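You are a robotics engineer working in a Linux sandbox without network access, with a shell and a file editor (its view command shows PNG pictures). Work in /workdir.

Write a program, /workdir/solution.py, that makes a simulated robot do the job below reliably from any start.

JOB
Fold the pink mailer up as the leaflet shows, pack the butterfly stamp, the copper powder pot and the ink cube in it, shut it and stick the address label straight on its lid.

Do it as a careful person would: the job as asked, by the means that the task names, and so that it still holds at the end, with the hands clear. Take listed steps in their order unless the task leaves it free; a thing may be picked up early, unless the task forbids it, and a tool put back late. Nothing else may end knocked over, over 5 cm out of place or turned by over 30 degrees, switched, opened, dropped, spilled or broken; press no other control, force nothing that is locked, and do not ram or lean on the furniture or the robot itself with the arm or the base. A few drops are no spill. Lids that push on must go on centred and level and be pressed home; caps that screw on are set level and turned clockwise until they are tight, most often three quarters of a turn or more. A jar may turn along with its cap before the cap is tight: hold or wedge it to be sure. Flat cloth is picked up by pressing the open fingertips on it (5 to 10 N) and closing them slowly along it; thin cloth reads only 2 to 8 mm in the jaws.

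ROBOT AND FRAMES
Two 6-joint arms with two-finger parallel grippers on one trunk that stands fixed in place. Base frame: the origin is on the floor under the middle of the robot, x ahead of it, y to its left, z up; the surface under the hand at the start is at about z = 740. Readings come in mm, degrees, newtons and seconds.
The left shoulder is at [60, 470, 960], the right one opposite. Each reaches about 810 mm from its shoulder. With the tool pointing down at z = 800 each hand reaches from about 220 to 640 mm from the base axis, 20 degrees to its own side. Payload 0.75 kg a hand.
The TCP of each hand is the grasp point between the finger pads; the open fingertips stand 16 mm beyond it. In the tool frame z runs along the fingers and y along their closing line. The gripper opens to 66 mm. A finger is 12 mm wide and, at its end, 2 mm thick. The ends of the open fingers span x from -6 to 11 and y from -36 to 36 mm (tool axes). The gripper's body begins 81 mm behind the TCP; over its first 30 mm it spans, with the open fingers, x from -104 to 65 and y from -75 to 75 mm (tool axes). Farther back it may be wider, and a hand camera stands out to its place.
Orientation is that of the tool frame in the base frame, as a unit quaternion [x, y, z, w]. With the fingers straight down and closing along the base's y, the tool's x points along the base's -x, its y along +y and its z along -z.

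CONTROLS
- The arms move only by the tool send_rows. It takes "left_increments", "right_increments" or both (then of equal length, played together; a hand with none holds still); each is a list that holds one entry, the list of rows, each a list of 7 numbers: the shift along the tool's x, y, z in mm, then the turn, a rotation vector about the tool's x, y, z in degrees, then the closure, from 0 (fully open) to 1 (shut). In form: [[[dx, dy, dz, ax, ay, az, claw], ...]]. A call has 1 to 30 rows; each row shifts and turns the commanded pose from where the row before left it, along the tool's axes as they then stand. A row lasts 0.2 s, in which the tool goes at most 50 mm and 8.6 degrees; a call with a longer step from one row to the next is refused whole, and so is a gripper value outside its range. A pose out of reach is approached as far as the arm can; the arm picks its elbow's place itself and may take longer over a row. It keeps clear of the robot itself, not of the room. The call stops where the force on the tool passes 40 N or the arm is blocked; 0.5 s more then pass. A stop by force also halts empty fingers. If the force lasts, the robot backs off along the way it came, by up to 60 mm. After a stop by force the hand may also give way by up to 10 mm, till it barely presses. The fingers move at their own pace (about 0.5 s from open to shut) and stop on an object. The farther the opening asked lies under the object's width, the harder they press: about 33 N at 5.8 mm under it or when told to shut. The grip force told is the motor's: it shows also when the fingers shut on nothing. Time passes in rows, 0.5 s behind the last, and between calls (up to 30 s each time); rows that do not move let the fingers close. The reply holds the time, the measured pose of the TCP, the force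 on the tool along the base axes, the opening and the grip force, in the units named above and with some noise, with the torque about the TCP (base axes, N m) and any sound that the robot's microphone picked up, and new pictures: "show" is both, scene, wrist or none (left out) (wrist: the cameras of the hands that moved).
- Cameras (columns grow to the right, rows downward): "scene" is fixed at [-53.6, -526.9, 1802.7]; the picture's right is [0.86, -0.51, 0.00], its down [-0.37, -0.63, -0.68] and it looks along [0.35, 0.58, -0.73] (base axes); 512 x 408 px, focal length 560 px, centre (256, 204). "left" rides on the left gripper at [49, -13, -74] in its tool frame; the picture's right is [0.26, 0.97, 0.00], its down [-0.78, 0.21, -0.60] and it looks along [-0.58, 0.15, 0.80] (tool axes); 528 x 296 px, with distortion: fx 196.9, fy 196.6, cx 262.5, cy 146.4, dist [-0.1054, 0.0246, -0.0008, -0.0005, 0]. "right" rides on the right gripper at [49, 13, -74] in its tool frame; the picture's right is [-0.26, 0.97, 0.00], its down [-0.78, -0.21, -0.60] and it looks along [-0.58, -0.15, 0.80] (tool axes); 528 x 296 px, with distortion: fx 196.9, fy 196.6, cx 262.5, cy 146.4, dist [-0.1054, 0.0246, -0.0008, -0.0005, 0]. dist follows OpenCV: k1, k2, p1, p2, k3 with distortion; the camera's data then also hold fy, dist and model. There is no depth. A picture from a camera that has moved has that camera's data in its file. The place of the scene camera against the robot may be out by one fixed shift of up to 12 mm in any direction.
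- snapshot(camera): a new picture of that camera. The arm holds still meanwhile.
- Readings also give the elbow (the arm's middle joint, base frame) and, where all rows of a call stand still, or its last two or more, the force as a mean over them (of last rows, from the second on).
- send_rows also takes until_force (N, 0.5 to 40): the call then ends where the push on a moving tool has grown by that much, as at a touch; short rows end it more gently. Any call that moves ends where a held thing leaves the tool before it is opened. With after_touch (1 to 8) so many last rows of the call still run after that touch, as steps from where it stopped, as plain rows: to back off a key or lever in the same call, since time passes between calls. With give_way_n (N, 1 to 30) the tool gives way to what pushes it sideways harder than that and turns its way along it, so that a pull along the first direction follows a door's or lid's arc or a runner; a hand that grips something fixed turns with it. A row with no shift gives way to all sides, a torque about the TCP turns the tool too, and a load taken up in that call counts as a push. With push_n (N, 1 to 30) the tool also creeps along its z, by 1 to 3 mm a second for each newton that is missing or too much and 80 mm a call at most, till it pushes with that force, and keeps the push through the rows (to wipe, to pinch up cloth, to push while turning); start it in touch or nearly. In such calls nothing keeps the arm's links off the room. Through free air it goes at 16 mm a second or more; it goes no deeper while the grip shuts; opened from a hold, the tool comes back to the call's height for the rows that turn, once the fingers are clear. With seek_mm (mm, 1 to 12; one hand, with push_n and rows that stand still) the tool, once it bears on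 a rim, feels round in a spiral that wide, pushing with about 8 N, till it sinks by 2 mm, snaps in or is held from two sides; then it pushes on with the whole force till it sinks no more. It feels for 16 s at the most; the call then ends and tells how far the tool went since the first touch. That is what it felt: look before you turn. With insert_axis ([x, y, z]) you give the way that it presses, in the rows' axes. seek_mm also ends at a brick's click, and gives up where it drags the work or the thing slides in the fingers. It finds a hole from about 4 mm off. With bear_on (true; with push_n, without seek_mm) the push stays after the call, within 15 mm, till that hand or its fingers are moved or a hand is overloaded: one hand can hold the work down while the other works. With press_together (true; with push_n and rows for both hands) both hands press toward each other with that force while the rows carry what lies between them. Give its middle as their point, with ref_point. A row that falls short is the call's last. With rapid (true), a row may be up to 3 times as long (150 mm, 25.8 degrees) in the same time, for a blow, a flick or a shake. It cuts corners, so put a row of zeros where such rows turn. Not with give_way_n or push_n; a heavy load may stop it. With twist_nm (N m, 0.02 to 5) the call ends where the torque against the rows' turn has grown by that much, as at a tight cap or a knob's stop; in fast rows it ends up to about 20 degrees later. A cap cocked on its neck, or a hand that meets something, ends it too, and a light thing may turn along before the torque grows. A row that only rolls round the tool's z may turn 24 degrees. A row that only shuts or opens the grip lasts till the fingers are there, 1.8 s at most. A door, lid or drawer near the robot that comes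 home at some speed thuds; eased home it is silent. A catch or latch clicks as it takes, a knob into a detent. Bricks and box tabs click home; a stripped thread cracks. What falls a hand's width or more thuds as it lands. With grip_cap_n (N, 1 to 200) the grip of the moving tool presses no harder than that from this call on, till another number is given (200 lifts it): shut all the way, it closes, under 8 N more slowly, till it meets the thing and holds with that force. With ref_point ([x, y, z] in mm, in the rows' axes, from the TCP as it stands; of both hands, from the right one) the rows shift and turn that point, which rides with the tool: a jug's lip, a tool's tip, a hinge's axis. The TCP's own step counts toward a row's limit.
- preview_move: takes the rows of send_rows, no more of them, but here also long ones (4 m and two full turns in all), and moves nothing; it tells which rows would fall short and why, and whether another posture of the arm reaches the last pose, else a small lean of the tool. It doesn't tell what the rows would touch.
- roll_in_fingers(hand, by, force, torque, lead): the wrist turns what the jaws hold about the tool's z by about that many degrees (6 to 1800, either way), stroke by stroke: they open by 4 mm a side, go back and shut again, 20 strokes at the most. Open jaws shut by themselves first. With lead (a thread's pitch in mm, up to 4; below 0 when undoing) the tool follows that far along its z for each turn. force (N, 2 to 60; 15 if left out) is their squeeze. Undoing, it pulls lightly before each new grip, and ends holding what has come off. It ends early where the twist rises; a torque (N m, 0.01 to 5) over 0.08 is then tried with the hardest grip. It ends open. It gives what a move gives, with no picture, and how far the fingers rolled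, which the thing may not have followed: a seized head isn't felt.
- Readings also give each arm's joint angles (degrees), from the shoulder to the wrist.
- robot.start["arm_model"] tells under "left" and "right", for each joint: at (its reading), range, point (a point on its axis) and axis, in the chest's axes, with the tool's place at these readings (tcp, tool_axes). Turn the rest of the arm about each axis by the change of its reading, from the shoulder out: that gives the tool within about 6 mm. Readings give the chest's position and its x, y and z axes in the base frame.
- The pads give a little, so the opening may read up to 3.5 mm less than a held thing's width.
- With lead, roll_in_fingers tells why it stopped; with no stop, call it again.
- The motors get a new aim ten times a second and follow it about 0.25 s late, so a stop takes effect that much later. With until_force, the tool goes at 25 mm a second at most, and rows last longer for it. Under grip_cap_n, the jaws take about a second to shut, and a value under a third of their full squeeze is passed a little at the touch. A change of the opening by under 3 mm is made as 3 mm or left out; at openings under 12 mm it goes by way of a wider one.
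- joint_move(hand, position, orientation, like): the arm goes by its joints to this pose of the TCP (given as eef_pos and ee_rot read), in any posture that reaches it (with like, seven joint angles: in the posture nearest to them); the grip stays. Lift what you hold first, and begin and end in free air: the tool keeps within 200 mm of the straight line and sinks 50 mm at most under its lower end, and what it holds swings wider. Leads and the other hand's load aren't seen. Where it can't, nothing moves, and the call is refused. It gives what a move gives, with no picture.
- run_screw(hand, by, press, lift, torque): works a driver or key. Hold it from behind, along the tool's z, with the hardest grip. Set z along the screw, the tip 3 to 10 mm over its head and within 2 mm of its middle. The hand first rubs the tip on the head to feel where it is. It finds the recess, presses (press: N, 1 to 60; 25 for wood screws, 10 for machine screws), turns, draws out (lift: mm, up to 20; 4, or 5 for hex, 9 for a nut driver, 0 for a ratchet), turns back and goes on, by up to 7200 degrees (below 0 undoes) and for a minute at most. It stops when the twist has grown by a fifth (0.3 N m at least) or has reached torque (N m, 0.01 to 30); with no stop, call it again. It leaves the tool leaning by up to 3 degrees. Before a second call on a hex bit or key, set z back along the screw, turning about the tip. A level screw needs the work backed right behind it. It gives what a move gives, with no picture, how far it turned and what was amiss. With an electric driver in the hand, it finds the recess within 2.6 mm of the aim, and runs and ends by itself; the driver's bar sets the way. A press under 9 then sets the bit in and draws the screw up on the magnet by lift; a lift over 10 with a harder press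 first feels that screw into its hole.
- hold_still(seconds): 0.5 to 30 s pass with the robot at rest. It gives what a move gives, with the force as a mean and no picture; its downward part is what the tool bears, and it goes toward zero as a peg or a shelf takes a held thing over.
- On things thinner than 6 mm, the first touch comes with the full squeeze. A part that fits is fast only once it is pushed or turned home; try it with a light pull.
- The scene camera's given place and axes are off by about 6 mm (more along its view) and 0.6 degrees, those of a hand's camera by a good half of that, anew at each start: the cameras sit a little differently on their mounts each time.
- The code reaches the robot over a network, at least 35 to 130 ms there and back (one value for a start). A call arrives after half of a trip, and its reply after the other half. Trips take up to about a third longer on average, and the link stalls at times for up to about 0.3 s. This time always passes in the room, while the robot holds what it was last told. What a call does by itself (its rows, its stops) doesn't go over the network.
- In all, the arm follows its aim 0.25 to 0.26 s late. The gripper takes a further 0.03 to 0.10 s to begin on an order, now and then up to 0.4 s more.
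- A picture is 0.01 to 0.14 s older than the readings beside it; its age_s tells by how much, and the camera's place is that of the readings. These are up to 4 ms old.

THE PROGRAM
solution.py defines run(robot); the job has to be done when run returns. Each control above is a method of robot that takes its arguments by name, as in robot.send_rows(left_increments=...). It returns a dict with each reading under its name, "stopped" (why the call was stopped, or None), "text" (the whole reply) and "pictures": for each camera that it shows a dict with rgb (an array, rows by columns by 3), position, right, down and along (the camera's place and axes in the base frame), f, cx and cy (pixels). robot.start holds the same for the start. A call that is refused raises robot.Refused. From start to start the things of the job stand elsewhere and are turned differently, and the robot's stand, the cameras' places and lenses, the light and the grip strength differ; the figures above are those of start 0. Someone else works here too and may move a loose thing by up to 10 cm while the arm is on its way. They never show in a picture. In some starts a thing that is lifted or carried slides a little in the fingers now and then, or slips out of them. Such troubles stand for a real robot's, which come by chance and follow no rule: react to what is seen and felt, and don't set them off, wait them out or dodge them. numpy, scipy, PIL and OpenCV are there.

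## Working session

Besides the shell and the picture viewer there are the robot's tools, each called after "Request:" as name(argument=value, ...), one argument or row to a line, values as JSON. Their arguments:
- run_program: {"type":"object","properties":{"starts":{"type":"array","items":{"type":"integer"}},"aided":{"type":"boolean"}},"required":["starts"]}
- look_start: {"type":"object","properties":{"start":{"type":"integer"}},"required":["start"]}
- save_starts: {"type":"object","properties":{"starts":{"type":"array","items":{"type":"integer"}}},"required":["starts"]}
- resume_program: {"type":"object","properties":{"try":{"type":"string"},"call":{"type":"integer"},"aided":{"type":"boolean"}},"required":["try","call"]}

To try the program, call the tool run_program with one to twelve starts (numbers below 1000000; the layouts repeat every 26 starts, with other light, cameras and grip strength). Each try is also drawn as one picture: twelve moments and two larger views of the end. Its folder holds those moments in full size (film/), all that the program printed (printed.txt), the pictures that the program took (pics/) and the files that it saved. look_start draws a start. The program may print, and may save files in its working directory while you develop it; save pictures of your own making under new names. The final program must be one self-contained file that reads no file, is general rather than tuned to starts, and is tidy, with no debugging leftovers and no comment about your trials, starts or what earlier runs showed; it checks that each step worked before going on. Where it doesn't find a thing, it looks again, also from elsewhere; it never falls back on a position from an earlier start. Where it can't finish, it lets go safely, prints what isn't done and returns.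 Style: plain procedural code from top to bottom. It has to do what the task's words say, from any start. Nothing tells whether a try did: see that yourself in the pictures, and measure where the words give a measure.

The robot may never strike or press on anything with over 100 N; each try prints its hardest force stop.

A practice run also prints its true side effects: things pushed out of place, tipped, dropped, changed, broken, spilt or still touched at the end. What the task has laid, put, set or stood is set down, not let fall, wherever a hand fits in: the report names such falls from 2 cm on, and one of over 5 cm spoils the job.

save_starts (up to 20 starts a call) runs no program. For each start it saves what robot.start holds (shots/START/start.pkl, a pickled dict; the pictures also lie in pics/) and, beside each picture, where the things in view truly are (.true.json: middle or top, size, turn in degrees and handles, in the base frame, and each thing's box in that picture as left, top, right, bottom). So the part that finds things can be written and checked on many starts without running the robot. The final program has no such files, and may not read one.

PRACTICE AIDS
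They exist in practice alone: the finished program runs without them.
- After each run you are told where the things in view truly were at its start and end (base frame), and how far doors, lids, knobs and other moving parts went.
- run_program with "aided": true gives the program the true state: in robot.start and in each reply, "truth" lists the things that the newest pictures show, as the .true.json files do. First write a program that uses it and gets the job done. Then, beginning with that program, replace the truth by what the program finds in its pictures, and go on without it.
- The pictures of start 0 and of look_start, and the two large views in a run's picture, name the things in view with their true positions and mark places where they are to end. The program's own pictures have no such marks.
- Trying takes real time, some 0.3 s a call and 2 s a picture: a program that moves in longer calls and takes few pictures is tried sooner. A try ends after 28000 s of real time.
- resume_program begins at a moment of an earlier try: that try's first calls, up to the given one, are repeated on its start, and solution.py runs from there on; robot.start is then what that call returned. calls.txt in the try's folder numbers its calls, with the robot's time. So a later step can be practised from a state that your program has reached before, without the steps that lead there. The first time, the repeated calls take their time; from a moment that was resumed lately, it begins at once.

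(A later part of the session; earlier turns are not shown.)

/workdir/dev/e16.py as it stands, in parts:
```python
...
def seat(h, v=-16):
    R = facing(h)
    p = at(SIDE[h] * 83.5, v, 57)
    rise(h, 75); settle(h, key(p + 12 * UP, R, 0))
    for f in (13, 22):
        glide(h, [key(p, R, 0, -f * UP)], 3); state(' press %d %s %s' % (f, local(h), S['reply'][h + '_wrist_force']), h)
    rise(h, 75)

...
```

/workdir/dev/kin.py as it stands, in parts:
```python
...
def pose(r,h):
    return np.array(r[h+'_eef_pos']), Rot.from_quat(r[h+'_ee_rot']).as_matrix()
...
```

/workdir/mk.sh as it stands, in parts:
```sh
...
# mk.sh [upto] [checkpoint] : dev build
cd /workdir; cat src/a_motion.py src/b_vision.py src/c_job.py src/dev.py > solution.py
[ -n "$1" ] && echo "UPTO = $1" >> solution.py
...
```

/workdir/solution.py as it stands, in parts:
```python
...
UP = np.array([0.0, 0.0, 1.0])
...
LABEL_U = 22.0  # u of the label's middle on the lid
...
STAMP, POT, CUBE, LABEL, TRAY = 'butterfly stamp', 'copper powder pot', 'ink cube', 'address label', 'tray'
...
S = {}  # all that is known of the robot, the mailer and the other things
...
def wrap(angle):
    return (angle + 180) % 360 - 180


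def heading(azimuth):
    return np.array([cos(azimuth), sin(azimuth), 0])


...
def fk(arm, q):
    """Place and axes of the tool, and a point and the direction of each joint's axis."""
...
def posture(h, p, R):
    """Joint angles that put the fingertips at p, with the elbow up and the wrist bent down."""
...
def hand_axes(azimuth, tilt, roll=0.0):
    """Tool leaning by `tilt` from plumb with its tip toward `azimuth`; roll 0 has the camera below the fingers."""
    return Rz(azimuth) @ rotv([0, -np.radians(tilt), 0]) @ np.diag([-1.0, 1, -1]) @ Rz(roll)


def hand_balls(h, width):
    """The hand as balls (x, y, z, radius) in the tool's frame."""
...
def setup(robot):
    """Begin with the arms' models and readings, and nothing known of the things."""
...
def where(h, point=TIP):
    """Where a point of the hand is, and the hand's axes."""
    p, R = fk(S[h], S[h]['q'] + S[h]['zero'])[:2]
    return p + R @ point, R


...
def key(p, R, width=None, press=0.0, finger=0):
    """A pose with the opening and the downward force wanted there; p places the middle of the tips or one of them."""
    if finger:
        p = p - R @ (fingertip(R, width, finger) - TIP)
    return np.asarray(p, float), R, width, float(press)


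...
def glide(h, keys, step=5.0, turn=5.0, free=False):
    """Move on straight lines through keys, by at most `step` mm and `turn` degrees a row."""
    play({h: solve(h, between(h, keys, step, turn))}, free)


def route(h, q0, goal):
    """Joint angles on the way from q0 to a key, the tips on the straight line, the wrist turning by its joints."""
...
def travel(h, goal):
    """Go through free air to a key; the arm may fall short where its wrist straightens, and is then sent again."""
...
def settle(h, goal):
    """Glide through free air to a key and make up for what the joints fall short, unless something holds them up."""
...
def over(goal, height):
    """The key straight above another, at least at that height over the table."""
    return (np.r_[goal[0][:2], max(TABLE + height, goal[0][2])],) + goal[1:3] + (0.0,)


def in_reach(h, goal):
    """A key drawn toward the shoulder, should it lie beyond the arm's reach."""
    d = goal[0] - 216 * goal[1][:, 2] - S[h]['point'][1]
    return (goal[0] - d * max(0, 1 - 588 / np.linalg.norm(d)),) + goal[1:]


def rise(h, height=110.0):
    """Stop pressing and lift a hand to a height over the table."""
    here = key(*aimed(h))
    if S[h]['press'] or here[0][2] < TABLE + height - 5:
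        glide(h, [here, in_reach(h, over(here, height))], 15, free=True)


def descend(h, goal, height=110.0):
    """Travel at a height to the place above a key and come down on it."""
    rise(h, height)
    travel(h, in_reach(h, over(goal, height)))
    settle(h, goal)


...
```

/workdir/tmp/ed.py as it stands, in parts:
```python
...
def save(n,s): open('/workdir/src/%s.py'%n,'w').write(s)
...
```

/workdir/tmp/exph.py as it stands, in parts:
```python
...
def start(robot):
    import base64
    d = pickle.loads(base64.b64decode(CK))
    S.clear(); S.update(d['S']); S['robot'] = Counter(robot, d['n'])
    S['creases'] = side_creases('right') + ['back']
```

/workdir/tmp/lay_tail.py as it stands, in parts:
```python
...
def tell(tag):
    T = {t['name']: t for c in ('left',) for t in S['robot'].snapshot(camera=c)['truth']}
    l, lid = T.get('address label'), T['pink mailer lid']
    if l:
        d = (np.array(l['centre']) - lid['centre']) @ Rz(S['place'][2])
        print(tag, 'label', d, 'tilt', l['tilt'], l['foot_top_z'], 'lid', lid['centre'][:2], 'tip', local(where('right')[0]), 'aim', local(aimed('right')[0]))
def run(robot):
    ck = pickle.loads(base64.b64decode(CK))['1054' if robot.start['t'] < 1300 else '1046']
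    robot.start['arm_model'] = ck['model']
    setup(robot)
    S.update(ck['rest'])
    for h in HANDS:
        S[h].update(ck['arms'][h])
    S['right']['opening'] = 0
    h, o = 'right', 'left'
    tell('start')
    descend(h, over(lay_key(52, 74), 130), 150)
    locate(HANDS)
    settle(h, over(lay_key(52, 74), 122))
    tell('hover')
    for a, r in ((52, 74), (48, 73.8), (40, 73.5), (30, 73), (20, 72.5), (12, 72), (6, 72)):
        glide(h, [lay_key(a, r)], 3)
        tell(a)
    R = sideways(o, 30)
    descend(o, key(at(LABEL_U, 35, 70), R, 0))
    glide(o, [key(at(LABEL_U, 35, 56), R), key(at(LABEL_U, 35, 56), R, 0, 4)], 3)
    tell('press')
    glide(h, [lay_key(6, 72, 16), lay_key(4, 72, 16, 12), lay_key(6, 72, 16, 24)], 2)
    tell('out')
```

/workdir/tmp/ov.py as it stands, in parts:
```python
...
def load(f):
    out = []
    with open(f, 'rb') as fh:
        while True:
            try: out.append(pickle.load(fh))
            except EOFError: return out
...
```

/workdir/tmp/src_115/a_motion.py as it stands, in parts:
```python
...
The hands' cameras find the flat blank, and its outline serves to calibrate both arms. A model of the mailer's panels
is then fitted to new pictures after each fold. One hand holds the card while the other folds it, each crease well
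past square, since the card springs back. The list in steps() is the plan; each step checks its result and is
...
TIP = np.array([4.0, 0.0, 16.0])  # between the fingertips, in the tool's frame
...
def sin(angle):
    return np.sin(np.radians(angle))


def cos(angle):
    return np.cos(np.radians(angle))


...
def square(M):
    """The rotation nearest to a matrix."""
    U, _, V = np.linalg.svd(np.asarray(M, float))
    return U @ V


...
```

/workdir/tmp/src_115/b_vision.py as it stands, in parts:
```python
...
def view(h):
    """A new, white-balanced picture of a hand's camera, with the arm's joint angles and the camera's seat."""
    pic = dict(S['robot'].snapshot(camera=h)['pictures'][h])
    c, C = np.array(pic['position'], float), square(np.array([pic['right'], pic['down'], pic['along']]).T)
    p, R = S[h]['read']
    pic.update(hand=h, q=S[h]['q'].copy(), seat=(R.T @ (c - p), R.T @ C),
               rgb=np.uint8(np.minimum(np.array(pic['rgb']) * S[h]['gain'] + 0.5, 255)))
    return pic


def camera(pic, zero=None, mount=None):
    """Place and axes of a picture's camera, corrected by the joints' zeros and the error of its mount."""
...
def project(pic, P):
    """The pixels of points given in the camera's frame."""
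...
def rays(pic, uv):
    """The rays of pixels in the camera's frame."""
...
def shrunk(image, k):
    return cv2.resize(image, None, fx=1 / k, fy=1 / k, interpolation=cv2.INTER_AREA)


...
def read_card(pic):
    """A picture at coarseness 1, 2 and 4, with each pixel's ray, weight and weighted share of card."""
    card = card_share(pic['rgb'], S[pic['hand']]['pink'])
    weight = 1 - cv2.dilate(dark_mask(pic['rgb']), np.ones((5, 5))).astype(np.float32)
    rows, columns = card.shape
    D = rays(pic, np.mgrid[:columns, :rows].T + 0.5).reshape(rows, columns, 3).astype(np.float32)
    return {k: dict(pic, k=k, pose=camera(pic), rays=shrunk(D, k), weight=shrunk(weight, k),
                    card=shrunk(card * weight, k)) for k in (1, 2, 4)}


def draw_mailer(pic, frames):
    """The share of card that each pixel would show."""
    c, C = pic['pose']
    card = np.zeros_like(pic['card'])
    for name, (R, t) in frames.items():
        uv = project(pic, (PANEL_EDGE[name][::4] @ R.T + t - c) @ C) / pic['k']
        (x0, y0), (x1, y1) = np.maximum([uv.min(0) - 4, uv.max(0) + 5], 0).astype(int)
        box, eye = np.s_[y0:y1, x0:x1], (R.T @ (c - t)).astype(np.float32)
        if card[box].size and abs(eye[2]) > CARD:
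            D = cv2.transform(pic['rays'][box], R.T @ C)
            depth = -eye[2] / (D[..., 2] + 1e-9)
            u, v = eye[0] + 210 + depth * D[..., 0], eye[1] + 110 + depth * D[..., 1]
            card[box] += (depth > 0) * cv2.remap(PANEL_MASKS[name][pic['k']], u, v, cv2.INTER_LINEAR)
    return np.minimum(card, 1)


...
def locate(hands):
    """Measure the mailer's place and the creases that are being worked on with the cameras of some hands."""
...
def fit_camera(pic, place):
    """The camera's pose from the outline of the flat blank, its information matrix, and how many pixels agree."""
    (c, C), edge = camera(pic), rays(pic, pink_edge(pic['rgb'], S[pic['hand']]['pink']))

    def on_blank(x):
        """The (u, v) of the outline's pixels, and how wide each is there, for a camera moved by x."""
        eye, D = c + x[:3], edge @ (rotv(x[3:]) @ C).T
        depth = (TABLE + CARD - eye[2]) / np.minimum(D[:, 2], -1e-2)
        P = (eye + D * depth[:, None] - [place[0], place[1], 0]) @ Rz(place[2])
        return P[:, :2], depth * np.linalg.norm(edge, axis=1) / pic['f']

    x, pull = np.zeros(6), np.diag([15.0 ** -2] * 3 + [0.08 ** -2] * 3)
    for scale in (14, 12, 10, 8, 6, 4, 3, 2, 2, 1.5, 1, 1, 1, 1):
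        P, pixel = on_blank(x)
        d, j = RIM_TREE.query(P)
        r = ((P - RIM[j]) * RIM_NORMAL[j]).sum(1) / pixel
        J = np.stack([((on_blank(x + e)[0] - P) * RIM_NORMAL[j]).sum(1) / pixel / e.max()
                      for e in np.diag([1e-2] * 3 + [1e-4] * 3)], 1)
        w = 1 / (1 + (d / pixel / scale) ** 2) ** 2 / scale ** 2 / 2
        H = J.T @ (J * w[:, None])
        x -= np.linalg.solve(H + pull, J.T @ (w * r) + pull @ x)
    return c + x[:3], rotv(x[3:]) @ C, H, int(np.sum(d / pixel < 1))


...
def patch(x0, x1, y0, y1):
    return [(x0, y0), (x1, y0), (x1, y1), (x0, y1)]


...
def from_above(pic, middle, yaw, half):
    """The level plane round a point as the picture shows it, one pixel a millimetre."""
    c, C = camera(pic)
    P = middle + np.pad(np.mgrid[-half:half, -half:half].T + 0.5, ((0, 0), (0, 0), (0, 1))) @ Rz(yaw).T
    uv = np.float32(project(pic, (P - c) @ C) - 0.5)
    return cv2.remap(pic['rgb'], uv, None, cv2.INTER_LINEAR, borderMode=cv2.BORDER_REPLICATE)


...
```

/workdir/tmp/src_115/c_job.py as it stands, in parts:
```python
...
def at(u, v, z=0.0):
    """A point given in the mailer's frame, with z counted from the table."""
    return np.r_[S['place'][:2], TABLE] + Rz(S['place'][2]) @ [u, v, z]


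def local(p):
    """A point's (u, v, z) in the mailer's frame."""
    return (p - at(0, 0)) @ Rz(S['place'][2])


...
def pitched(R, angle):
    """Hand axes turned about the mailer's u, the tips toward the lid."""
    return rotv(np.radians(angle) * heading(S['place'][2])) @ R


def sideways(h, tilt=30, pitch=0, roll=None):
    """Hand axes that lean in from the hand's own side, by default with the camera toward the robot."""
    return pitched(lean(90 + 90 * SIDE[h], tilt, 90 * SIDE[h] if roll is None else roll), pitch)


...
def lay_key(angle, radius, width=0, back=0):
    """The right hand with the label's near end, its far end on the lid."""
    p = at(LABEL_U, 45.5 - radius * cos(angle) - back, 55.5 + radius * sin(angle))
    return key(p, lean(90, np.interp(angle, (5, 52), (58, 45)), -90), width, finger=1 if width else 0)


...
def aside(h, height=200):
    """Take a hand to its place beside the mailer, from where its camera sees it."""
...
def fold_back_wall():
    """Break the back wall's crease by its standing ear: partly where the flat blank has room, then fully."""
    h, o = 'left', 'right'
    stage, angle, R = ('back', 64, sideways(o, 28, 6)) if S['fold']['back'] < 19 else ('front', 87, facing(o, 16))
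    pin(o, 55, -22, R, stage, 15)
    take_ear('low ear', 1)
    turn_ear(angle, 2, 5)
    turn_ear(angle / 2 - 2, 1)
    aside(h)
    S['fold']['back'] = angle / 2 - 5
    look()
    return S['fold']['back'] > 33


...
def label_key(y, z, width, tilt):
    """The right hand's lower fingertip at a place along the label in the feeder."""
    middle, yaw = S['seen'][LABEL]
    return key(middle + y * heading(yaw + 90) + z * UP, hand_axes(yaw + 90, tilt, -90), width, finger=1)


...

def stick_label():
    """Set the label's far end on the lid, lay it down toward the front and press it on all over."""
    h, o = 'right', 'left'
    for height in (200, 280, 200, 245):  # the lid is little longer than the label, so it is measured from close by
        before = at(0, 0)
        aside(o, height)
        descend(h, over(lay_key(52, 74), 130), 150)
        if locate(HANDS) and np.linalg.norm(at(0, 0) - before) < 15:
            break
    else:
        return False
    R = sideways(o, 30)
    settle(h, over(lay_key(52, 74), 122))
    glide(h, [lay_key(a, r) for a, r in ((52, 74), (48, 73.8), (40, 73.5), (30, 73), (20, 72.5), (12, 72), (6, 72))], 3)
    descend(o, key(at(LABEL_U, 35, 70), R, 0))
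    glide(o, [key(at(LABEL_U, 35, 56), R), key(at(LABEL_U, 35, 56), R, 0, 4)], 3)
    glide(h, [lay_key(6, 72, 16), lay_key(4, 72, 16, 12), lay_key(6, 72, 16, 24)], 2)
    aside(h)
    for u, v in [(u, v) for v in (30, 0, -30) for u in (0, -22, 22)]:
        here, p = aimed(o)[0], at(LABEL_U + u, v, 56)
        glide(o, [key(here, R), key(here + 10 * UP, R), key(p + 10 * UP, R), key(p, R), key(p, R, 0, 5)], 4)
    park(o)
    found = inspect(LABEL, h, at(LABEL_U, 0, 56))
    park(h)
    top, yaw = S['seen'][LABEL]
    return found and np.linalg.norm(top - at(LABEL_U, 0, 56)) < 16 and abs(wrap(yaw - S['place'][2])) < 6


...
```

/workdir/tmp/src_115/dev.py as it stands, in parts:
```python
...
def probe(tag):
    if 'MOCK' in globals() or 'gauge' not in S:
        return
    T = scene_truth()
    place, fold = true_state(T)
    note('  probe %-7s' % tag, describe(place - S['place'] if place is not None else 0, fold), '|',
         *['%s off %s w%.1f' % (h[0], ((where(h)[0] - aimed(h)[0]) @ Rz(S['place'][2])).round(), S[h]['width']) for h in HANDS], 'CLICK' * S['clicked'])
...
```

```bash
cd /workdir && python3 - <<'E'
def edit(p, pairs):
    s=open(p).read()
    for a,b,n in pairs:
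        assert s.count(a)==n,(a,s.count(a))
        s=s.replace(a,b)
    open(p,'w').write(s)
edit('src/b_vision.py',[
('''S[h]['gain'] + 0.5, 255)))
    return pic
''','''S[h]['gain'] + 0.5, 255)))
    return dict(pic, pose=camera(pic))
''',1),
("with the arm's joint angles and the camera's seat.","with the joint angles and the camera's seat and pose.",1),
('''    return {k: dict(pic, k=k, pose=camera(pic), rays=shrunk(D, k), weight=shrunk(weight, k),
                    card=shrunk(card * weight, k)) for k in (1, 2, 4)}''',
'''    return {k: dict(pic, k=k, rays=shrunk(D, k), weight=shrunk(weight, k), card=shrunk(card * weight, k))
            for k in (1, 2, 4)}''',1),
("(c, C), edge = camera(pic), rays(","(c, C), edge = pic['pose'], rays(",1),
("    c, C = camera(pic)\n","    c, C = pic['pose']\n",2)])
s=open('src/c_job.py').read()
a=s.index('def stick_label():'); b=s.index("    aside(h)\n    for u, v in [(u, v) for v in (30")
s=s[:a]+'''def label_overshoot():
    """By how much the label hangs farther ahead of the right fingertips than lay_key() takes it to."""
    tips, pic, Q = where('right')[0], view('left'), pitched(np.eye(3), 51)
    middle, (c, C) = tips + at(0, 17, -24) - at(0, 0), pic['pose']
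    pic['pose'] = middle + Q @ (c - middle), Q @ C  # the camera, turned with the sloping label till that lies level
    score, top, _ = match(pic, LABEL, middle, 16)
    return (top - middle) @ Q @ heading(S['place'][2] + 90) if score > 0.5 else 0.0


def stick_label():
    """Set the label's far end on the lid, lay it down toward the front and press it on all over."""
    h, o = 'right', 'left'
    for height in (170, 240, 170, 200):  # the lid is little longer than the label, so one camera measures both
        before = at(0, 0)
        travel(o, in_reach(o, key(at(-45, 50, height), sideways(o, 5, roll=0), 66)))
        if locate([o]) and np.linalg.norm(at(0, 0) - before) < 15:
            break
    else:
        return False
    descend(h, over(lay_key(52, 74), 130), 150)
    R, back = sideways(o, 30), label_overshoot()
    settle(h, over(lay_key(52, 74, 0, back), 122))
    glide(h, [lay_key(a, np.interp(a, (12, 52), (72, 74)), 0, back) for a in (52, 48, 40, 30, 20, 12, 6)], 3)
    descend(o, key(at(LABEL_U, 35, 70), R, 0))
    glide(o, [key(at(LABEL_U, 35, 56), R), key(at(LABEL_U, 35, 56), R, 0, 4)], 3)
    glide(h, [lay_key(a, 72, 16, back + out) for a, out in ((6, 0), (4, 12), (6, 24))], 2)
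'''+s[b:]
open('src/c_job.py','w').write(s)
E
grep -n "camera(" src/*.py; python3 mkfinal.py; cp solution.py tmp/cand.py
python3 - <<'E'
s=open('/workdir/tmp/lay_tail.py').read()
s=s[:s.index("    tell('start')")]+'''    rise(h, 160)
    travel(h, key(at(250, 0, 160), lay_key(52, 74)[1], 0))
    global match, glide
    real, real_glide = match, glide
    def match(pic, name, middle, half):
        out = real(pic, name, middle, half)
        cv2.imwrite('above%d.png' % half, from_above(pic, middle, 0, 80)[..., ::-1])
        print('match %.2f' % out[0], out[1] - middle, out[2], S['place'])
        tell('at match')
        return out
    print(stick_label())
'''
s=s.replace("for c in ('left',)","for c in ('left', 'right')")
open('/workdir/tmp/lay_tail2.py','w').write(s)
E
python3 - <<'E'
# clearance between the hands along the new moves
import sys, pickle; sys.path.insert(0,'/workdir/tmp')
import cand as M; from cand import *
class R: pass
r=R(); r.start=pickle.load(open('/workdir/shots/1054/start.pkl','rb')); setup(r)
def balls(h,q,w):
    p,Rr,pts,_=fk(S[h],q); B=hand_balls(h,w)
    arm=[np.r_[pts[2]+(pts[4]-pts[2])*t,45] for t in np.linspace(0,1,8)]
    return np.vstack([np.c_[p+B[:,:3]@Rr.T,B[:,3]],arm])
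def clear(A,B): return (np.linalg.norm(A[:,None,:3]-B[None,:,:3],axis=2)-A[:,None,3]-B[None,:,3]).min()
for place in ((400,0,-90),(415,20,-93),(390,-15,-87),(430,60,-95)):
    S['place']=np.array(place,float); o,h='left','right'
    a=in_reach(o,key(at(0,0,200)-[80,-150,0],hand_axes(-60,15),66)); v=in_reach(o,key(at(-45,50,170),sideways(o,5,roll=0),66))
    qa,qv=posture(o,*a[:2]),posture(o,*v[:2])
    hov=over(lay_key(52,74),150)
    out=[local(v[0]).round(), np.degrees(qv).round()]
    for lab in (((514,-321,815),-128),((361,-252,815),-82),((551,-149,815),-95),((466,-140,815),-53)):
        S['seen'][LABEL]=np.array(lab[0],float),lab[1]
        k=label_key(-60,80,0,45); q0=posture(h,*k[:2])
        out+=['%.0f/%.0f'%(min(clear(balls(o,q,66),balls(h,q0,0)) for q in route(o,qa,v)),min(clear(balls(o,qv,66),balls(h,q,0)) for q in route(h,q0,hov)))]
    q6=posture(h,*lay_key(6,72)[:2]); g=over(key(at(22,35,70),sideways(o,30),0),110)
    out+=['press %.0f (old %.0f)'%tuple(min(clear(balls(o,q,0),balls(h,q6,0)) for q in route(o,qq,g)) for qq in (qv,qa)), 'xmax %.0f'%max((balls(o,q,66)[:,0]+balls(o,q,66)[:,3]).max() for q in route(o,qa,v)+route(o,qv,g))]
    print(*out)
E
(cat tmp/cand.py tmp/lay_tail2.py; echo "CK = '$(base64 -w0 tmp/laycks.pkl)'") > solution.py; python3 -m py_compile solution.py
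```

```text
src/b_vision.py:103:    return dict(pic, pose=camera(pic))
src/b_vision.py:106:def camera(pic, zero=None, mount=None):
src/b_vision.py:342:def fit_camera(pic, place):
src/b_vision.py:373:        c, C, H, count = fit_camera(pic, place)
src/b_vision.py:387:            c1, C1 = camera(pic, x[k:k + 6], x[k + 6:k + 12])
2161 lines; longest 120
[-45.  50. 170.] [ 46.  49.  38.   3.  89. -44.] 90/29 245/36 18/18 137/36 press 57 (old 56) xmax 549
[-45.  50. 170.] [ 44.  50.  37.   4.  90. -49.] 107/32 266/36 33/26 158/36 press 57 (old 56) xmax 565
[-45.  50. 170.] [ 48.  49.  38.   3.  89. -39.] 79/27 231/36 10/9 123/36 press 57 (old 57) xmax 537
[-45.  50. 170.] [ 40.  45.  46.   4.  86. -55.] 145/36 300/36 64/35 199/36 press 57 (old 55) xmax 581
```

```bash
cd /workdir && cat > tmp/vpose.py <<'E'
import sys, pickle; sys.path.insert(0,'/workdir/tmp')
import cand as M; from cand import *
from PIL import Image
class R: pass
r=R(); r.start=pickle.load(open('/workdir/shots/1054/start.pkl','rb')); setup(r)
pic=dict(r.start['pictures']['left']); c,C=np.array(pic['position'],float),square(np.array([pic['right'],pic['down'],pic['along']]).T)
p,Rr=S['left']['read']; pic.update(hand='left',seat=(Rr.T@(c-p),Rr.T@C))
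def balls(h,q,w):
    p,Rr,pts,_=fk(S[h],q); B=hand_balls(h,w)
    arm=[np.r_[pts[2]+(pts[4]-pts[2])*t,45] for t in np.linspace(0,1,8)]
    return np.vstack([np.c_[p+B[:,:3]@Rr.T,B[:,3]],arm])
def clear(A,B): return (np.linalg.norm(A[:,None,:3]-B[None,:,:3],axis=2)-A[:,None,3]-B[None,:,3]).min()
ims=[]
for uvz,tilt,pitch,roll in (((-45,35,170),20,-18,0),((-55,35,160),25,-18,0),((-50,35,160),50,-18,180),((-55,25,160),30,0,90),((-55,30,160),28,-8,45),((-70,30,165),30,-12,25)):
  print(uvz,tilt,pitch,roll)
  for place in ((400,0,-90),(390,-15,-87)):
    S['place']=np.array(place,float); o,h='left','right'
    a=in_reach(o,key(at(0,0,200)-[80,-150,0],hand_axes(-60,15),66)); v=in_reach(o,key(at(*uvz),sideways(o,tilt,pitch,roll),66))
    qa,qv=posture(o,*a[:2]),posture(o,*v[:2])
    hov=over(lay_key(52,74),150)
    c,C=camera(dict(pic,q=qv))
    out=[local(c).round(), np.degrees(qv).round()]
    for lab in (((514,-321,815),-128),((551,-149,815),-95),((497,-205,815),-122)):
        S['seen'][LABEL]=np.array(lab[0],float),lab[1]
        k=label_key(-60,80,0,45); q0=posture(h,*k[:2])
        out+=['%.0f/%.0f'%(min(clear(balls(o,q,66),balls(h,q0,0)) for q in route(o,qa,v)),min(clear(balls(o,qv,66),balls(h,q,0)) for q in route(h,q0,hov)))]
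    q6=posture(h,*lay_key(6,72)[:2]); g=over(key(at(22,35,70),sideways(o,30),0),110)
    out+=['press %.0f'%min(clear(balls(o,q,0),balls(h,q6,0)) for q in route(o,qv,g)), 'xmax %.0f'%max((balls(o,q,66)[:,0]+balls(o,q,66)[:,3]).max() for q in route(o,qa,v)+route(o,qv,g))]
    print('  ',*out)
  im=np.array(pic['rgb']).copy()
  for P,col in (([at(u,v,55) for u,v in patch(-88,88,-52,52)],(255,0,0)),([at(22+u,17+w*cos(51),106-w*sin(51)) for u,w in patch(-35,35,-45,45)],(0,255,0))):
      cv2.polylines(im,[np.int32(project(pic,(np.array(P)-c)@C))],True,col,2)
  ims.append(im)
Image.fromarray(np.vstack([np.hstack(ims[:3]),np.hstack(ims[3:])])).save('/workdir/tmp/vpose.png')
E
python3 tmp/vpose.py
```

```text
(-45, 35, 170) 20 -18 0
   [-117.   44.  240.] [ 39.  48.  43.  27.  89. -49.] 131/42 57/31 55/30 press 57 xmax 552
   [-117.   44.  240.] [ 41.  46.  47.  27.  85. -45.] 119/40 45/25 43/23 press 57 xmax 540
(-55, 35, 160) 25 -18 0
   [-133.   42.  224.] [ 37.  43.  56.  31.  80. -54.] 150/50 68/42 67/41 press 57 xmax 551
   [-133.   42.  224.] [ 39.  41.  60.  31.  76. -51.] 138/49 54/36 53/35 press 57 xmax 539
(-50, 35, 160) 50 -18 180
   [-91.  76. 243.] [31. 35. 83. 60. 61. 98.] 198/58 95/53 96/53 press 57 xmax 550
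   [-91.  76. 243.] [34. 33. 86. 62. 56. 99.] 187/58 83/49 84/49 press 57 xmax 536
(-55, 25, 160) 30 0 90
   [-111.   69.  231.] [  40.   28.   83.   29.   52. -154.] 163/14 55/14 56/14 press 57 xmax 547
   [-111.   69.  231.] [  43.   27.   84.   27.   49. -149.] 151/14 40/14 41/14 press 57 xmax 535
(-55, 30, 160) 28 -8 45
   [-133.   60.  217.] [  39.   34.   72.   29.   64. -105.] 172/39 74/32 76/31 press 57 xmax 547
   [-133.   60.  217.] [  41.   33.   74.   29.   61. -101.] 159/38 63/28 62/26 press 57 xmax 535
(-70, 30, 165) 30 -12 25
   [-154.   48.  217.] [ 36.  34.  73.  34.  67. -88.] 185/61 84/59 85/59 press 57 xmax 548
   [-154.   48.  217.] [ 38.  32.  76.  33.  63. -84.] 173/61 71/54 73/52 press 57 xmax 535
```

View /workdir/tmp/vpose.png

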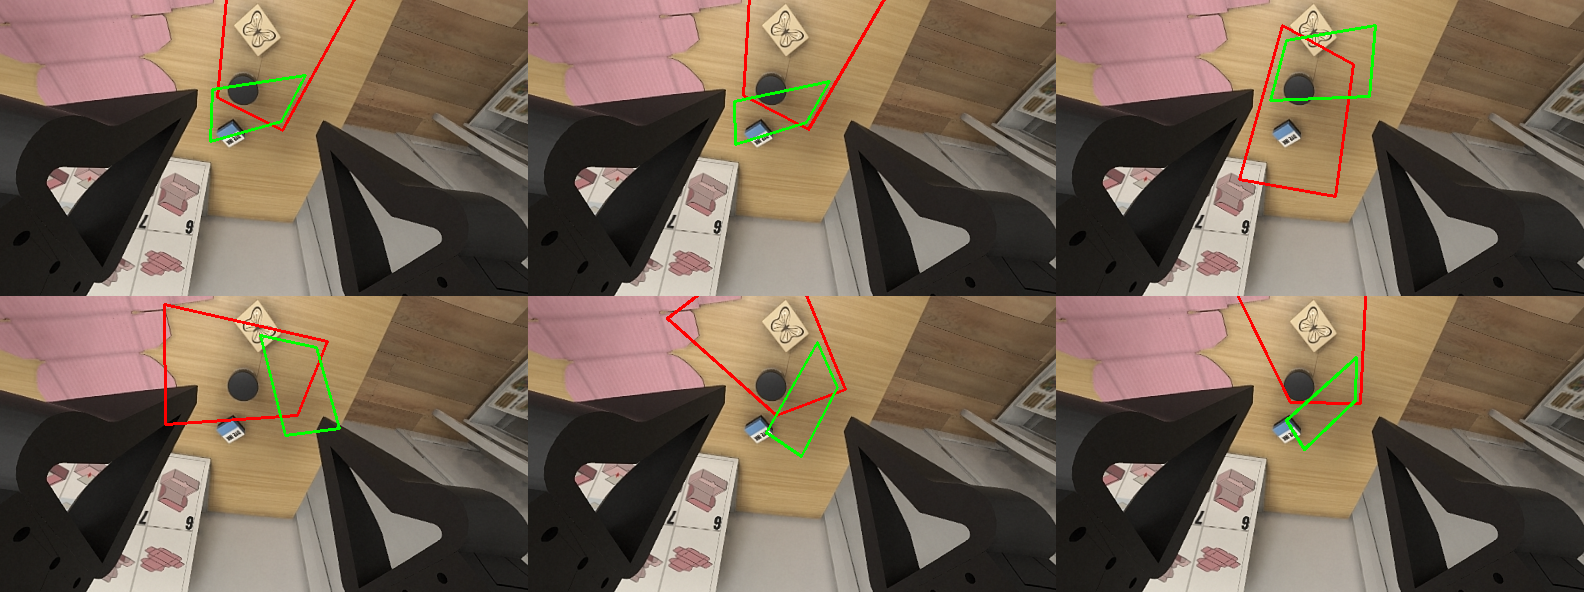

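```bash
cd /workdir && sed -i 's/for height in (170, 240, 170, 200):/for height in (160, 230, 160, 200):/; s/key(at(-45, 50, height), sideways(o, 5, roll=0), 66)/key(at(-50, 30, height), sideways(o, 52, -16, 180), 66)/' src/c_job.py && python3 mkfinal.py && cp solution.py tmp/cand.py && (cat tmp/cand.py tmp/lay_tail2.py; echo "CK = '$(base64 -w0 tmp/laycks.pkl)'") > solution.py; python3 -m py_compile solution.py
```

```text
2161 lines; longest 120
```

Request:
resume_program(
  try="112_start1054",
  call=601,
  aided=true,
)

```text
start 1054: the program ran to its end; ended at 1378 s after 40 calls; force stops 0; side effects: none; picture: runs/118_start1054/film.png
truly, at the start (base frame, mm): pink mailer middle [333.0, -14.0, 741.0], turned -76.0 degrees; butterfly stamp middle [352.0, 253.0, 752.0], turned 50.0 degrees; pink mailer inside top [337.0, -13.0, 743.0], turned -76.0 degrees; copper powder pot middle [431.0, 247.0, 758.0], turned -67.0 degrees; ink cube middle [522.0, 238.0, 750.0], turned -45.0 degrees; address label middle [514.0, -321.0, 815.0], turned -128.0 degrees; pink mailer left inner wall middle [293.0, 155.0, 741.0], turned to -0.0 degrees (shut 90.0, open 0.0); pink mailer left back ear middle [383.0, 108.0, 741.0], turned to 0.0 degrees (shut 90.0, open 0.0); pink mailer left wall top middle [299.0, 127.0, 741.0], turned to -0.0 degrees (shut 90.0, open 0.0); pink mailer left lid wing middle [462.0, 116.0, 741.0], turned to 0.0 degrees (shut 90.0, open 0.0); pink mailer left outer wall middle [306.0, 98.0, 741.0], turned to -0.0 degrees (shut 90.0, open 0.0); pink mailer front wall middle [258.0, -32.0, 741.0], turned to 0.0 degrees (shut 90.0, open 0.0); pink mailer right front ear middle [284.0, -136.0, 741.0], turned to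 -0.0 degrees (shut 90.0, open 0.0); pink mailer right outer wall middle [360.0, -126.0, 741.0], turned to -0.0 degrees (shut 90.0, open 0.0); pink mailer right wall top middle [367.0, -155.0, 741.0], turned to -0.0 degrees (shut 90.0, open 0.0); pink mailer left front ear middle [234.0, 72.0, 741.0], turned to -0.0 degrees (shut 90.0, open 0.0)
truly, at the end (base frame, mm): address label middle [397.0, -29.0, 794.0], turned -89.0 degrees; label feeder middle [544.0, -345.0, 777.0], turned -128.0 degrees; pink mailer right wall top middle [401.0, -92.0, 794.0], turned to 93.3 degrees (shut 90.0, open 0.0); pink mailer left wall top middle [402.0, 78.0, 794.0], turned to 94.7 degrees (shut 90.0, open 0.0); pink mailer right inner wall middle [401.0, -88.0, 768.0], turned to 85.9 degrees (shut 90.0, open 0.0); pink mailer left outer wall middle [402.0, 81.0, 768.0], turned to 89.5 degrees (shut 90.0, open 0.0); pink mailer left lid wing middle [402.0, 69.0, 773.0], turned to 93.7 degrees (shut 90.0, open 0.0); pink mailer lid middle [402.0, -7.0, 792.0], turned to 91.5 degrees (shut 90.0, open 0.0); pink mailer front wall middle [350.0, -7.0, 768.0], turned to 89.3 degrees (shut 90.0, open 0.0)
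truly, parts that move: pink mailer left inner wall turns from 90 (shut) to 0 (open) degrees: -0 at the start, -0 to 84.5 on the way, 84.5 at the end; pink mailer left back ear turns from 90 (shut) to 0 (open) degrees: 0 at the start, 0 to 0 on the way, 0 at the end; pink mailer left wall top turns from 90 (shut) to 0 (open) degrees: -0 at the start, -0 to 95 on the way, 94.7 at the end; pink mailer left lid wing turns from 90 (shut) to 0 (open) degrees: 0 at the start, 0 to 93.7 on the way, 93.7 at the end; pink mailer left outer wall turns from 90 (shut) to 0 (open) degrees: -0 at the start, -0 to 89.5 on the way, 89.5 at the end; pink mailer front wall turns from 90 (shut) to 0 (open) degrees: 0 at the start, 0 to 89.3 on the way, 89.3 at the end; pink mailer right front ear turns from 90 (shut) to 0 (open) degrees: -0 at the start, -0 to -0 on the way, -0 at the end; pink mailer right outer wall turns from 90 (shut) to 0 (open) degrees: -0 at the start, -0 to 89.5 on the way, 89.5 at the end
match 0.47 [-7.1  2.9  0. ] 270.6010200196735 [403.4  -0.3 -90.3]
at match label [19.9 11.1 58. ] tilt 51 [815.0, 884.0] lid [403.0, -4.0] tip [ 21.6   0.8 131.7] aim [ 21.6   0.5 131.4]
match 0.80 [-6.3 -5.4  0. ] 270.8428723398281 [403.4  -0.3 -90.3]
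at match label [22.  -4.9  2. ] tilt 3 [791.0, 796.0] lid [402.0, -7.0] tip [ 22.7 -20.1 184.5] aim [ 22.5 -20.1 183.8]
True
```

Request:
resume_program(
  try="105_start1046",
  call=647,
  aided=true,
)

```text
start 1046: the program ran to its end; ended at 1425 s after 36 calls; force stops 0; side effects: none; picture: runs/119_start1046/film.png
truly, at the start (base frame, mm): pink mailer middle [362.0, -18.0, 741.0], turned -76.0 degrees; butterfly stamp middle [448.0, 296.0, 752.0], turned -160.0 degrees; pink mailer inside top [366.0, -17.0, 743.0], turned -76.0 degrees; copper powder pot middle [429.0, 412.0, 758.0], turned -177.0 degrees; ink cube middle [312.0, 316.0, 750.0], turned -143.0 degrees; address label middle [393.0, -330.0, 815.0], turned -79.0 degrees; pink mailer front wall middle [287.0, -37.0, 741.0], turned to 0.0 degrees (shut 90.0, open 0.0); pink mailer left inner wall middle [319.0, 150.0, 741.0], turned to -0.0 degrees (shut 90.0, open 0.0); pink mailer right front ear middle [314.0, -141.0, 741.0], turned to -0.0 degrees (shut 90.0, open 0.0); pink mailer left back ear middle [410.0, 105.0, 741.0], turned to 0.0 degrees (shut 90.0, open 0.0); pink mailer left wall top middle [326.0, 122.0, 741.0], turned to -0.0 degrees (shut 90.0, open 0.0); pink mailer left lid wing middle [489.0, 113.0, 741.0], turned to 0.0 degrees (shut 90.0, open 0.0); pink mailer right outer wall middle [391.0, -130.0, 741.0], turned to -0.0 degrees (shut 90.0, open 0.0); pink mailer left outer wall middle [334.0, 93.0, 741.0], turned to -0.0 degrees (shut 90.0, open 0.0); pink mailer left front ear middle [261.0, 67.0, 741.0], turned to -0.0 degrees (shut 90.0, open 0.0); pink mailer right wall top middle [398.0, -159.0, 741.0], turned to -0.0 degrees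 (shut 90.0, open 0.0)
truly, at the end (base frame, mm): label feeder middle [432.0, -323.0, 777.0], turned -79.0 degrees; pink mailer left outer wall middle [406.0, 93.0, 768.0], turned to 89.5 degrees (shut 90.0, open 0.0); pink mailer lid middle [407.0, 4.0, 792.0], turned to 91.5 degrees (shut 90.0, open 0.0); pink mailer front wall middle [355.0, 4.0, 768.0], turned to 89.3 degrees (shut 90.0, open 0.0)
truly, parts that move: pink mailer front wall turns from 90 (shut) to 0 (open) degrees: 0 at the start, 0 to 89.3 on the way, 89.3 at the end; pink mailer left inner wall turns from 90 (shut) to 0 (open) degrees: -0 at the start, -0 to 84.4 on the way, 84.4 at the end; pink mailer right front ear turns from 90 (shut) to 0 (open) degrees: -0 at the start, -0 to -0 on the way, -0 at the end; pink mailer left back ear turns from 90 (shut) to 0 (open) degrees: 0 at the start, 0 to 0 on the way, 0 at the end; pink mailer left wall top turns from 90 (shut) to 0 (open) degrees: -0 at the start, -0 to 94.9 on the way, 94.8 at the end; pink mailer left lid wing turns from 90 (shut) to 0 (open) degrees: 0 at the start, 0 to 93.1 on the way, 93.1 at the end; pink mailer right outer wall turns from 90 (shut) to 0 (open) degrees: -0 at the start, -0 to 89.5 on the way, 89.5 at the end; pink mailer left outer wall turns from 90 (shut) to 0 (open) degrees: -0 at the start, -0 to 89.5 on the way, 89.5 at the end
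match 0.50 [3.4 1.1 0. ] 269.9814407150651 [406.2   7.8 -90.2]
at match label [19.9 18.1 53. ] tilt 51 [811.0, 879.0] lid [408.0, 5.0] tip [ 21.8  -0.9 129.1] aim [ 21.5  -0.7 130. ]
match 0.81 [-1.   0.1  0. ] 270.15907408426847 [406.2   7.8 -90.2]
at match label [19.   2.1  2. ] tilt 3 [792.0, 796.0] lid [407.0, 4.0] tip [ 20.1 -21.1 184.4] aim [ 20.5 -20.9 183.7]
True
```

```bash
cd /workdir && cp tmp/solution_115.py solution.py; ls runs/118_start1054/pics | grep png | tr '\n' ' '; python3 - <<'E'
import glob
from PIL import Image
sheet=Image.new('RGB',(2*528+296,2*296))
for i,r in enumerate(('118_start1054','119_start1046')):
    L=sorted(glob.glob(f'runs/{r}/pics/*left.png'))
    for j in (0,1): sheet.paste(Image.open(L[j]),(j*528,i*296))
    sheet.paste(Image.open(f'runs/{r}/above16.png').resize((296,296),Image.LANCZOS),(1056,i*296))
sheet.resize((2028,888),Image.LANCZOS).save('tmp/probe.png')
E
```

```text
666_left.png 671_left.png 672_left.png 673_right.png 698_right.png 699_left.png 700_right.png 
```

View /workdir/tmp/probe.png

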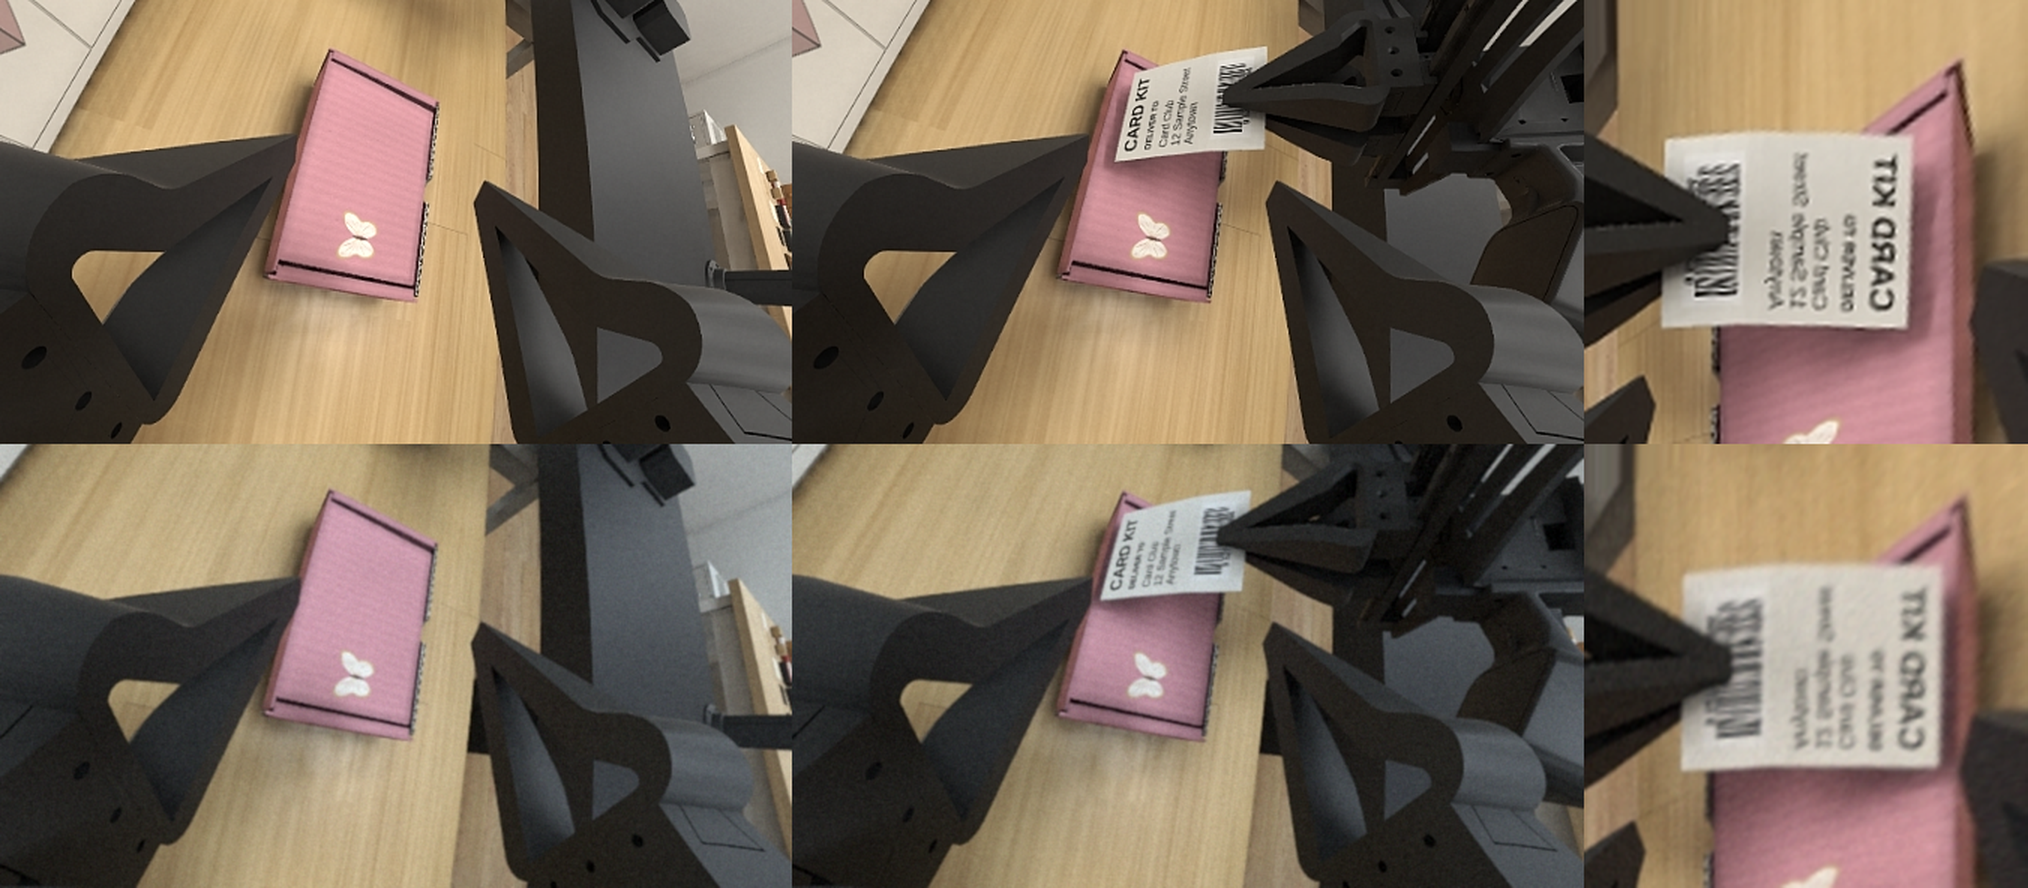

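```bash
cd /workdir && cat > tmp/lm.py <<'E'
import sys, pickle, json, glob; sys.path.insert(0,'/workdir/tmp')
import cand as M; from cand import *
from PIL import Image
np.set_printoptions(precision=1, suppress=True)
class R: pass
for k,run,tip in (('1054','118_start1054',((403.4,-0.3,-90.3),(21.6,0.8,131.7))),('1046','119_start1046',((406.2,7.8,-90.2),(21.8,-0.9,129.1)))):
    r=R(); r.start=pickle.load(open(f'shots/{k}/start.pkl','rb')); setup(r)
    ck=pickle.load(open('tmp/laycks.pkl','rb'))[k]; S['left'].update(ck['arms']['left']); S['place']=np.array(tip[0])
    def cam(pic): return np.array(pic['position'],float),square(np.array([pic['right'],pic['down'],pic['along']]).T)
    c,C=cam(r.start['pictures']['left']); p,Rr=S['left']['read']; seat=(Rr.T@(c-p),Rr.T@C)
    L=sorted(glob.glob(f'runs/{run}/pics/*left.png'))
    pic=json.load(open(L[1][:-4]+'.json')); c,C=cam(pic); Rr=C@seat[1].T; p=c-Rr@seat[0]
    pic.update(hand='left',seat=seat,q=posture('left',p+Rr@TIP,Rr)); c,C=camera(pic)
    Q=pitched(np.eye(3),51); middle=at(*tip[1])+at(0,17,-24)-at(0,0); pic['pose']=middle+Q@(c-middle),Q@C
    A,B=[np.array(Image.open(f).convert('RGB'))*S['left']['gain'] for f in (L[1],L[0])]
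    for tag,rgb in (('label',A),('dim',A*0.7),('bright',A*1.3),('blur',cv2.GaussianBlur(A,(0,0),1.3)),('none',np.minimum(A,B))):
        rgb=np.uint8(np.minimum(rgb,255)); out=[]
        for f in (lambda x:x, lambda x:np.maximum(x,70), lambda x:np.maximum(x,100)):
            s,top,yaw=match(dict(pic,rgb=f(rgb)),LABEL,middle,16); out+=['%.2f %s %.0f |'%(s,(top-middle)[:2],yaw)]
        print(k,tag,*out)
E
python3 tmp/lm.py
```

```text
1054 label 0.46 [-6.9  3.1] 271 | 0.54 [-7.2  2.9] 271 | 0.52 [-6.7  3.7] 271 |
1054 dim 0.47 [-6.9  3.1] 270 | 0.52 [-6.9  3.8] 271 | 0.40 [-6.4  3.7] 270 |
1054 bright 0.46 [-6.8  2.9] 271 | 0.52 [-7.1  2.9] 271 | 0.55 [-7.1  2.9] 271 |
1054 blur 0.48 [-6.5  3.2] 270 | 0.55 [-7.   3.1] 270 | 0.54 [-7.   3.1] 270 |
1054 none 0.31 [10.  -7.5] 181 | 0.30 [11.4 -7.4] 182 | 0.26 [ 9.5 -7.3] 182 |
1046 label 0.50 [3.2 1.1] 270 | 0.55 [2.8 1.1] 270 | 0.50 [2.6 1. ] 270 |
1046 dim 0.51 [3.2 1.1] 270 | 0.50 [2.4 1. ] 270 | 0.41 [1.9 0.3] 269 |
1046 bright 0.51 [3.4 1.1] 270 | 0.55 [2.9 0.9] 270 | 0.57 [2.8 0.9] 270 |
1046 blur 0.50 [3.4 1.1] 270 | 0.56 [3.  1.1] 270 | 0.51 [2.2 1. ] 270 |
1046 none 0.39 [13.9 -8.7] 1 | 0.38 [14.1 -8.8] 1 | 0.32 [14.3 -8.8] 1 |
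```

```bash
cd /workdir && python3 - <<'E'
p='src/c_job.py'; s=open(p).read()
a=s.index('def label_overshoot():'); b=s.index('def stick_label():')
s=s[:a]+'''def label_overshoot():
    """By how much the label hangs farther out of the right hand than lay_key() allows for."""
    tips, pic, Q = where('right')[0], view('left'), pitched(np.eye(3), 51)
    ahead, (c, C) = heading(S['place'][2] + 90), pic['pose']
    middle = tips + 16 * ahead - 24 * UP
    pic['pose'] = middle + Q @ (c - middle), Q @ C  # the camera, turned with the sloping label till that lies level
    score, top, yaw = match(pic, LABEL, middle, 16)
    return (top - middle) @ ahead if score > 0.3 and abs(wrap(yaw - S['place'][2])) < 12 else 0.0


'''+s[b:]
open(p,'w').write(s)
E
python3 mkfinal.py && python3 tmp/lint.py | grep -v "unused local" | head -4; cp solution.py tmp/cand.py && (cat tmp/cand.py tmp/lay_tail2.py; echo "CK = '$(base64 -w0 tmp/laycks.pkl)'") > solution.py; python3 -m py_compile solution.py
```

```text
2162 lines; longest 120
undefined []
unused ['panel_edge', 'panel_masks', 'run']
dups []
keys ['carrying', 'clicked', 'creases', 'ear', 'far', 'fold', 'goals', 'heel', 'latched', 'left', 'near', 'packed', 'place', 'robot', 'seen']
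```

Request:
resume_program(
  try="112_start1054",
  call=601,
  aided=true,
)

```text
start 1054: the program ran to its end; ended at 1376 s after 38 calls; force stops 0; side effects: none; picture: runs/120_start1054/film.png
truly, at the start (base frame, mm): pink mailer middle [333.0, -14.0, 741.0], turned -76.0 degrees; butterfly stamp middle [352.0, 253.0, 752.0], turned 50.0 degrees; pink mailer inside top [337.0, -13.0, 743.0], turned -76.0 degrees; copper powder pot middle [431.0, 247.0, 758.0], turned -67.0 degrees; ink cube middle [522.0, 238.0, 750.0], turned -45.0 degrees; address label middle [514.0, -321.0, 815.0], turned -128.0 degrees; pink mailer left inner wall middle [293.0, 155.0, 741.0], turned to -0.0 degrees (shut 90.0, open 0.0); pink mailer left back ear middle [383.0, 108.0, 741.0], turned to 0.0 degrees (shut 90.0, open 0.0); pink mailer left wall top middle [299.0, 127.0, 741.0], turned to -0.0 degrees (shut 90.0, open 0.0); pink mailer left lid wing middle [462.0, 116.0, 741.0], turned to 0.0 degrees (shut 90.0, open 0.0); pink mailer left outer wall middle [306.0, 98.0, 741.0], turned to -0.0 degrees (shut 90.0, open 0.0); pink mailer front wall middle [258.0, -32.0, 741.0], turned to 0.0 degrees (shut 90.0, open 0.0); pink mailer right front ear middle [284.0, -136.0, 741.0], turned to -0.0 degrees (shut 90.0, open 0.0); pink mailer right outer wall middle [360.0, -126.0, 741.0], turned to -0.0 degrees (shut 90.0, open 0.0); pink mailer right wall top middle [367.0, -155.0, 741.0], turned to -0.0 degrees (shut 90.0, open 0.0); pink mailer left front ear middle [234.0, 72.0, 741.0], turned to -0.0 degrees (shut 90.0, open 0.0)
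truly, at the end (base frame, mm): address label middle [401.0, -27.0, 794.0], turned -89.0 degrees; label feeder middle [544.0, -345.0, 777.0], turned -128.0 degrees; pink mailer right wall top middle [400.0, -91.0, 794.0], turned to 93.3 degrees (shut 90.0, open 0.0); pink mailer right outer wall middle [400.0, -94.0, 768.0], turned to 89.5 degrees (shut 90.0, open 0.0); pink mailer left wall top middle [401.0, 80.0, 794.0], turned to 94.8 degrees (shut 90.0, open 0.0); pink mailer right inner wall middle [400.0, -87.0, 768.0], turned to 85.9 degrees (shut 90.0, open 0.0); pink mailer left outer wall middle [401.0, 83.0, 768.0], turned to 89.5 degrees (shut 90.0, open 0.0); pink mailer left lid wing middle [402.0, 70.0, 773.0], turned to 93.7 degrees (shut 90.0, open 0.0); pink mailer lid middle [401.0, -6.0, 792.0], turned to 91.5 degrees (shut 90.0, open 0.0); pink mailer front wall middle [349.0, -5.0, 768.0], turned to 89.3 degrees (shut 90.0, open 0.0)
truly, parts that move: pink mailer left inner wall turns from 90 (shut) to 0 (open) degrees: -0 at the start, -0 to 84.4 on the way, 84.4 at the end; pink mailer left back ear turns from 90 (shut) to 0 (open) degrees: 0 at the start, 0 to 0 on the way, 0 at the end; pink mailer left wall top turns from 90 (shut) to 0 (open) degrees: -0 at the start, -0 to 95 on the way, 94.8 at the end; pink mailer left lid wing turns from 90 (shut) to 0 (open) degrees: 0 at the start, 0 to 93.7 on the way, 93.7 at the end; pink mailer left outer wall turns from 90 (shut) to 0 (open) degrees: -0 at the start, -0 to 89.5 on the way, 89.5 at the end; pink mailer front wall turns from 90 (shut) to 0 (open) degrees: 0 at the start, 0 to 89.3 on the way, 89.3 at the end; pink mailer right front ear turns from 90 (shut) to 0 (open) degrees: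 -0 at the start, -0 to 89.4 on the way, 89.4 at the end; pink mailer right outer wall turns from 90 (shut) to 0 (open) degrees: -0 at the start, -0 to 89.5 on the way, 89.5 at the end
match 0.47 [-5.2  2.   0. ] 270.62494360842413 [403.4  -0.3 -90.3]
at match label [20.  10.1 55. ] tilt 51 [812.0, 882.0] lid [403.0, -4.0] tip [ 22.   -0.4 129.1] aim [ 22.2   0.1 129.5]
match 0.81 [-1.9 -3.4  0. ] 270.75665320348935 [403.4  -0.3 -90.3]
at match label [21.   0.1  2. ] tilt 3 [792.0, 796.0] lid [401.0, -6.0] tip [ 20.7 -21.5 183.6] aim [ 20.9 -21.2 183.1]
True
```

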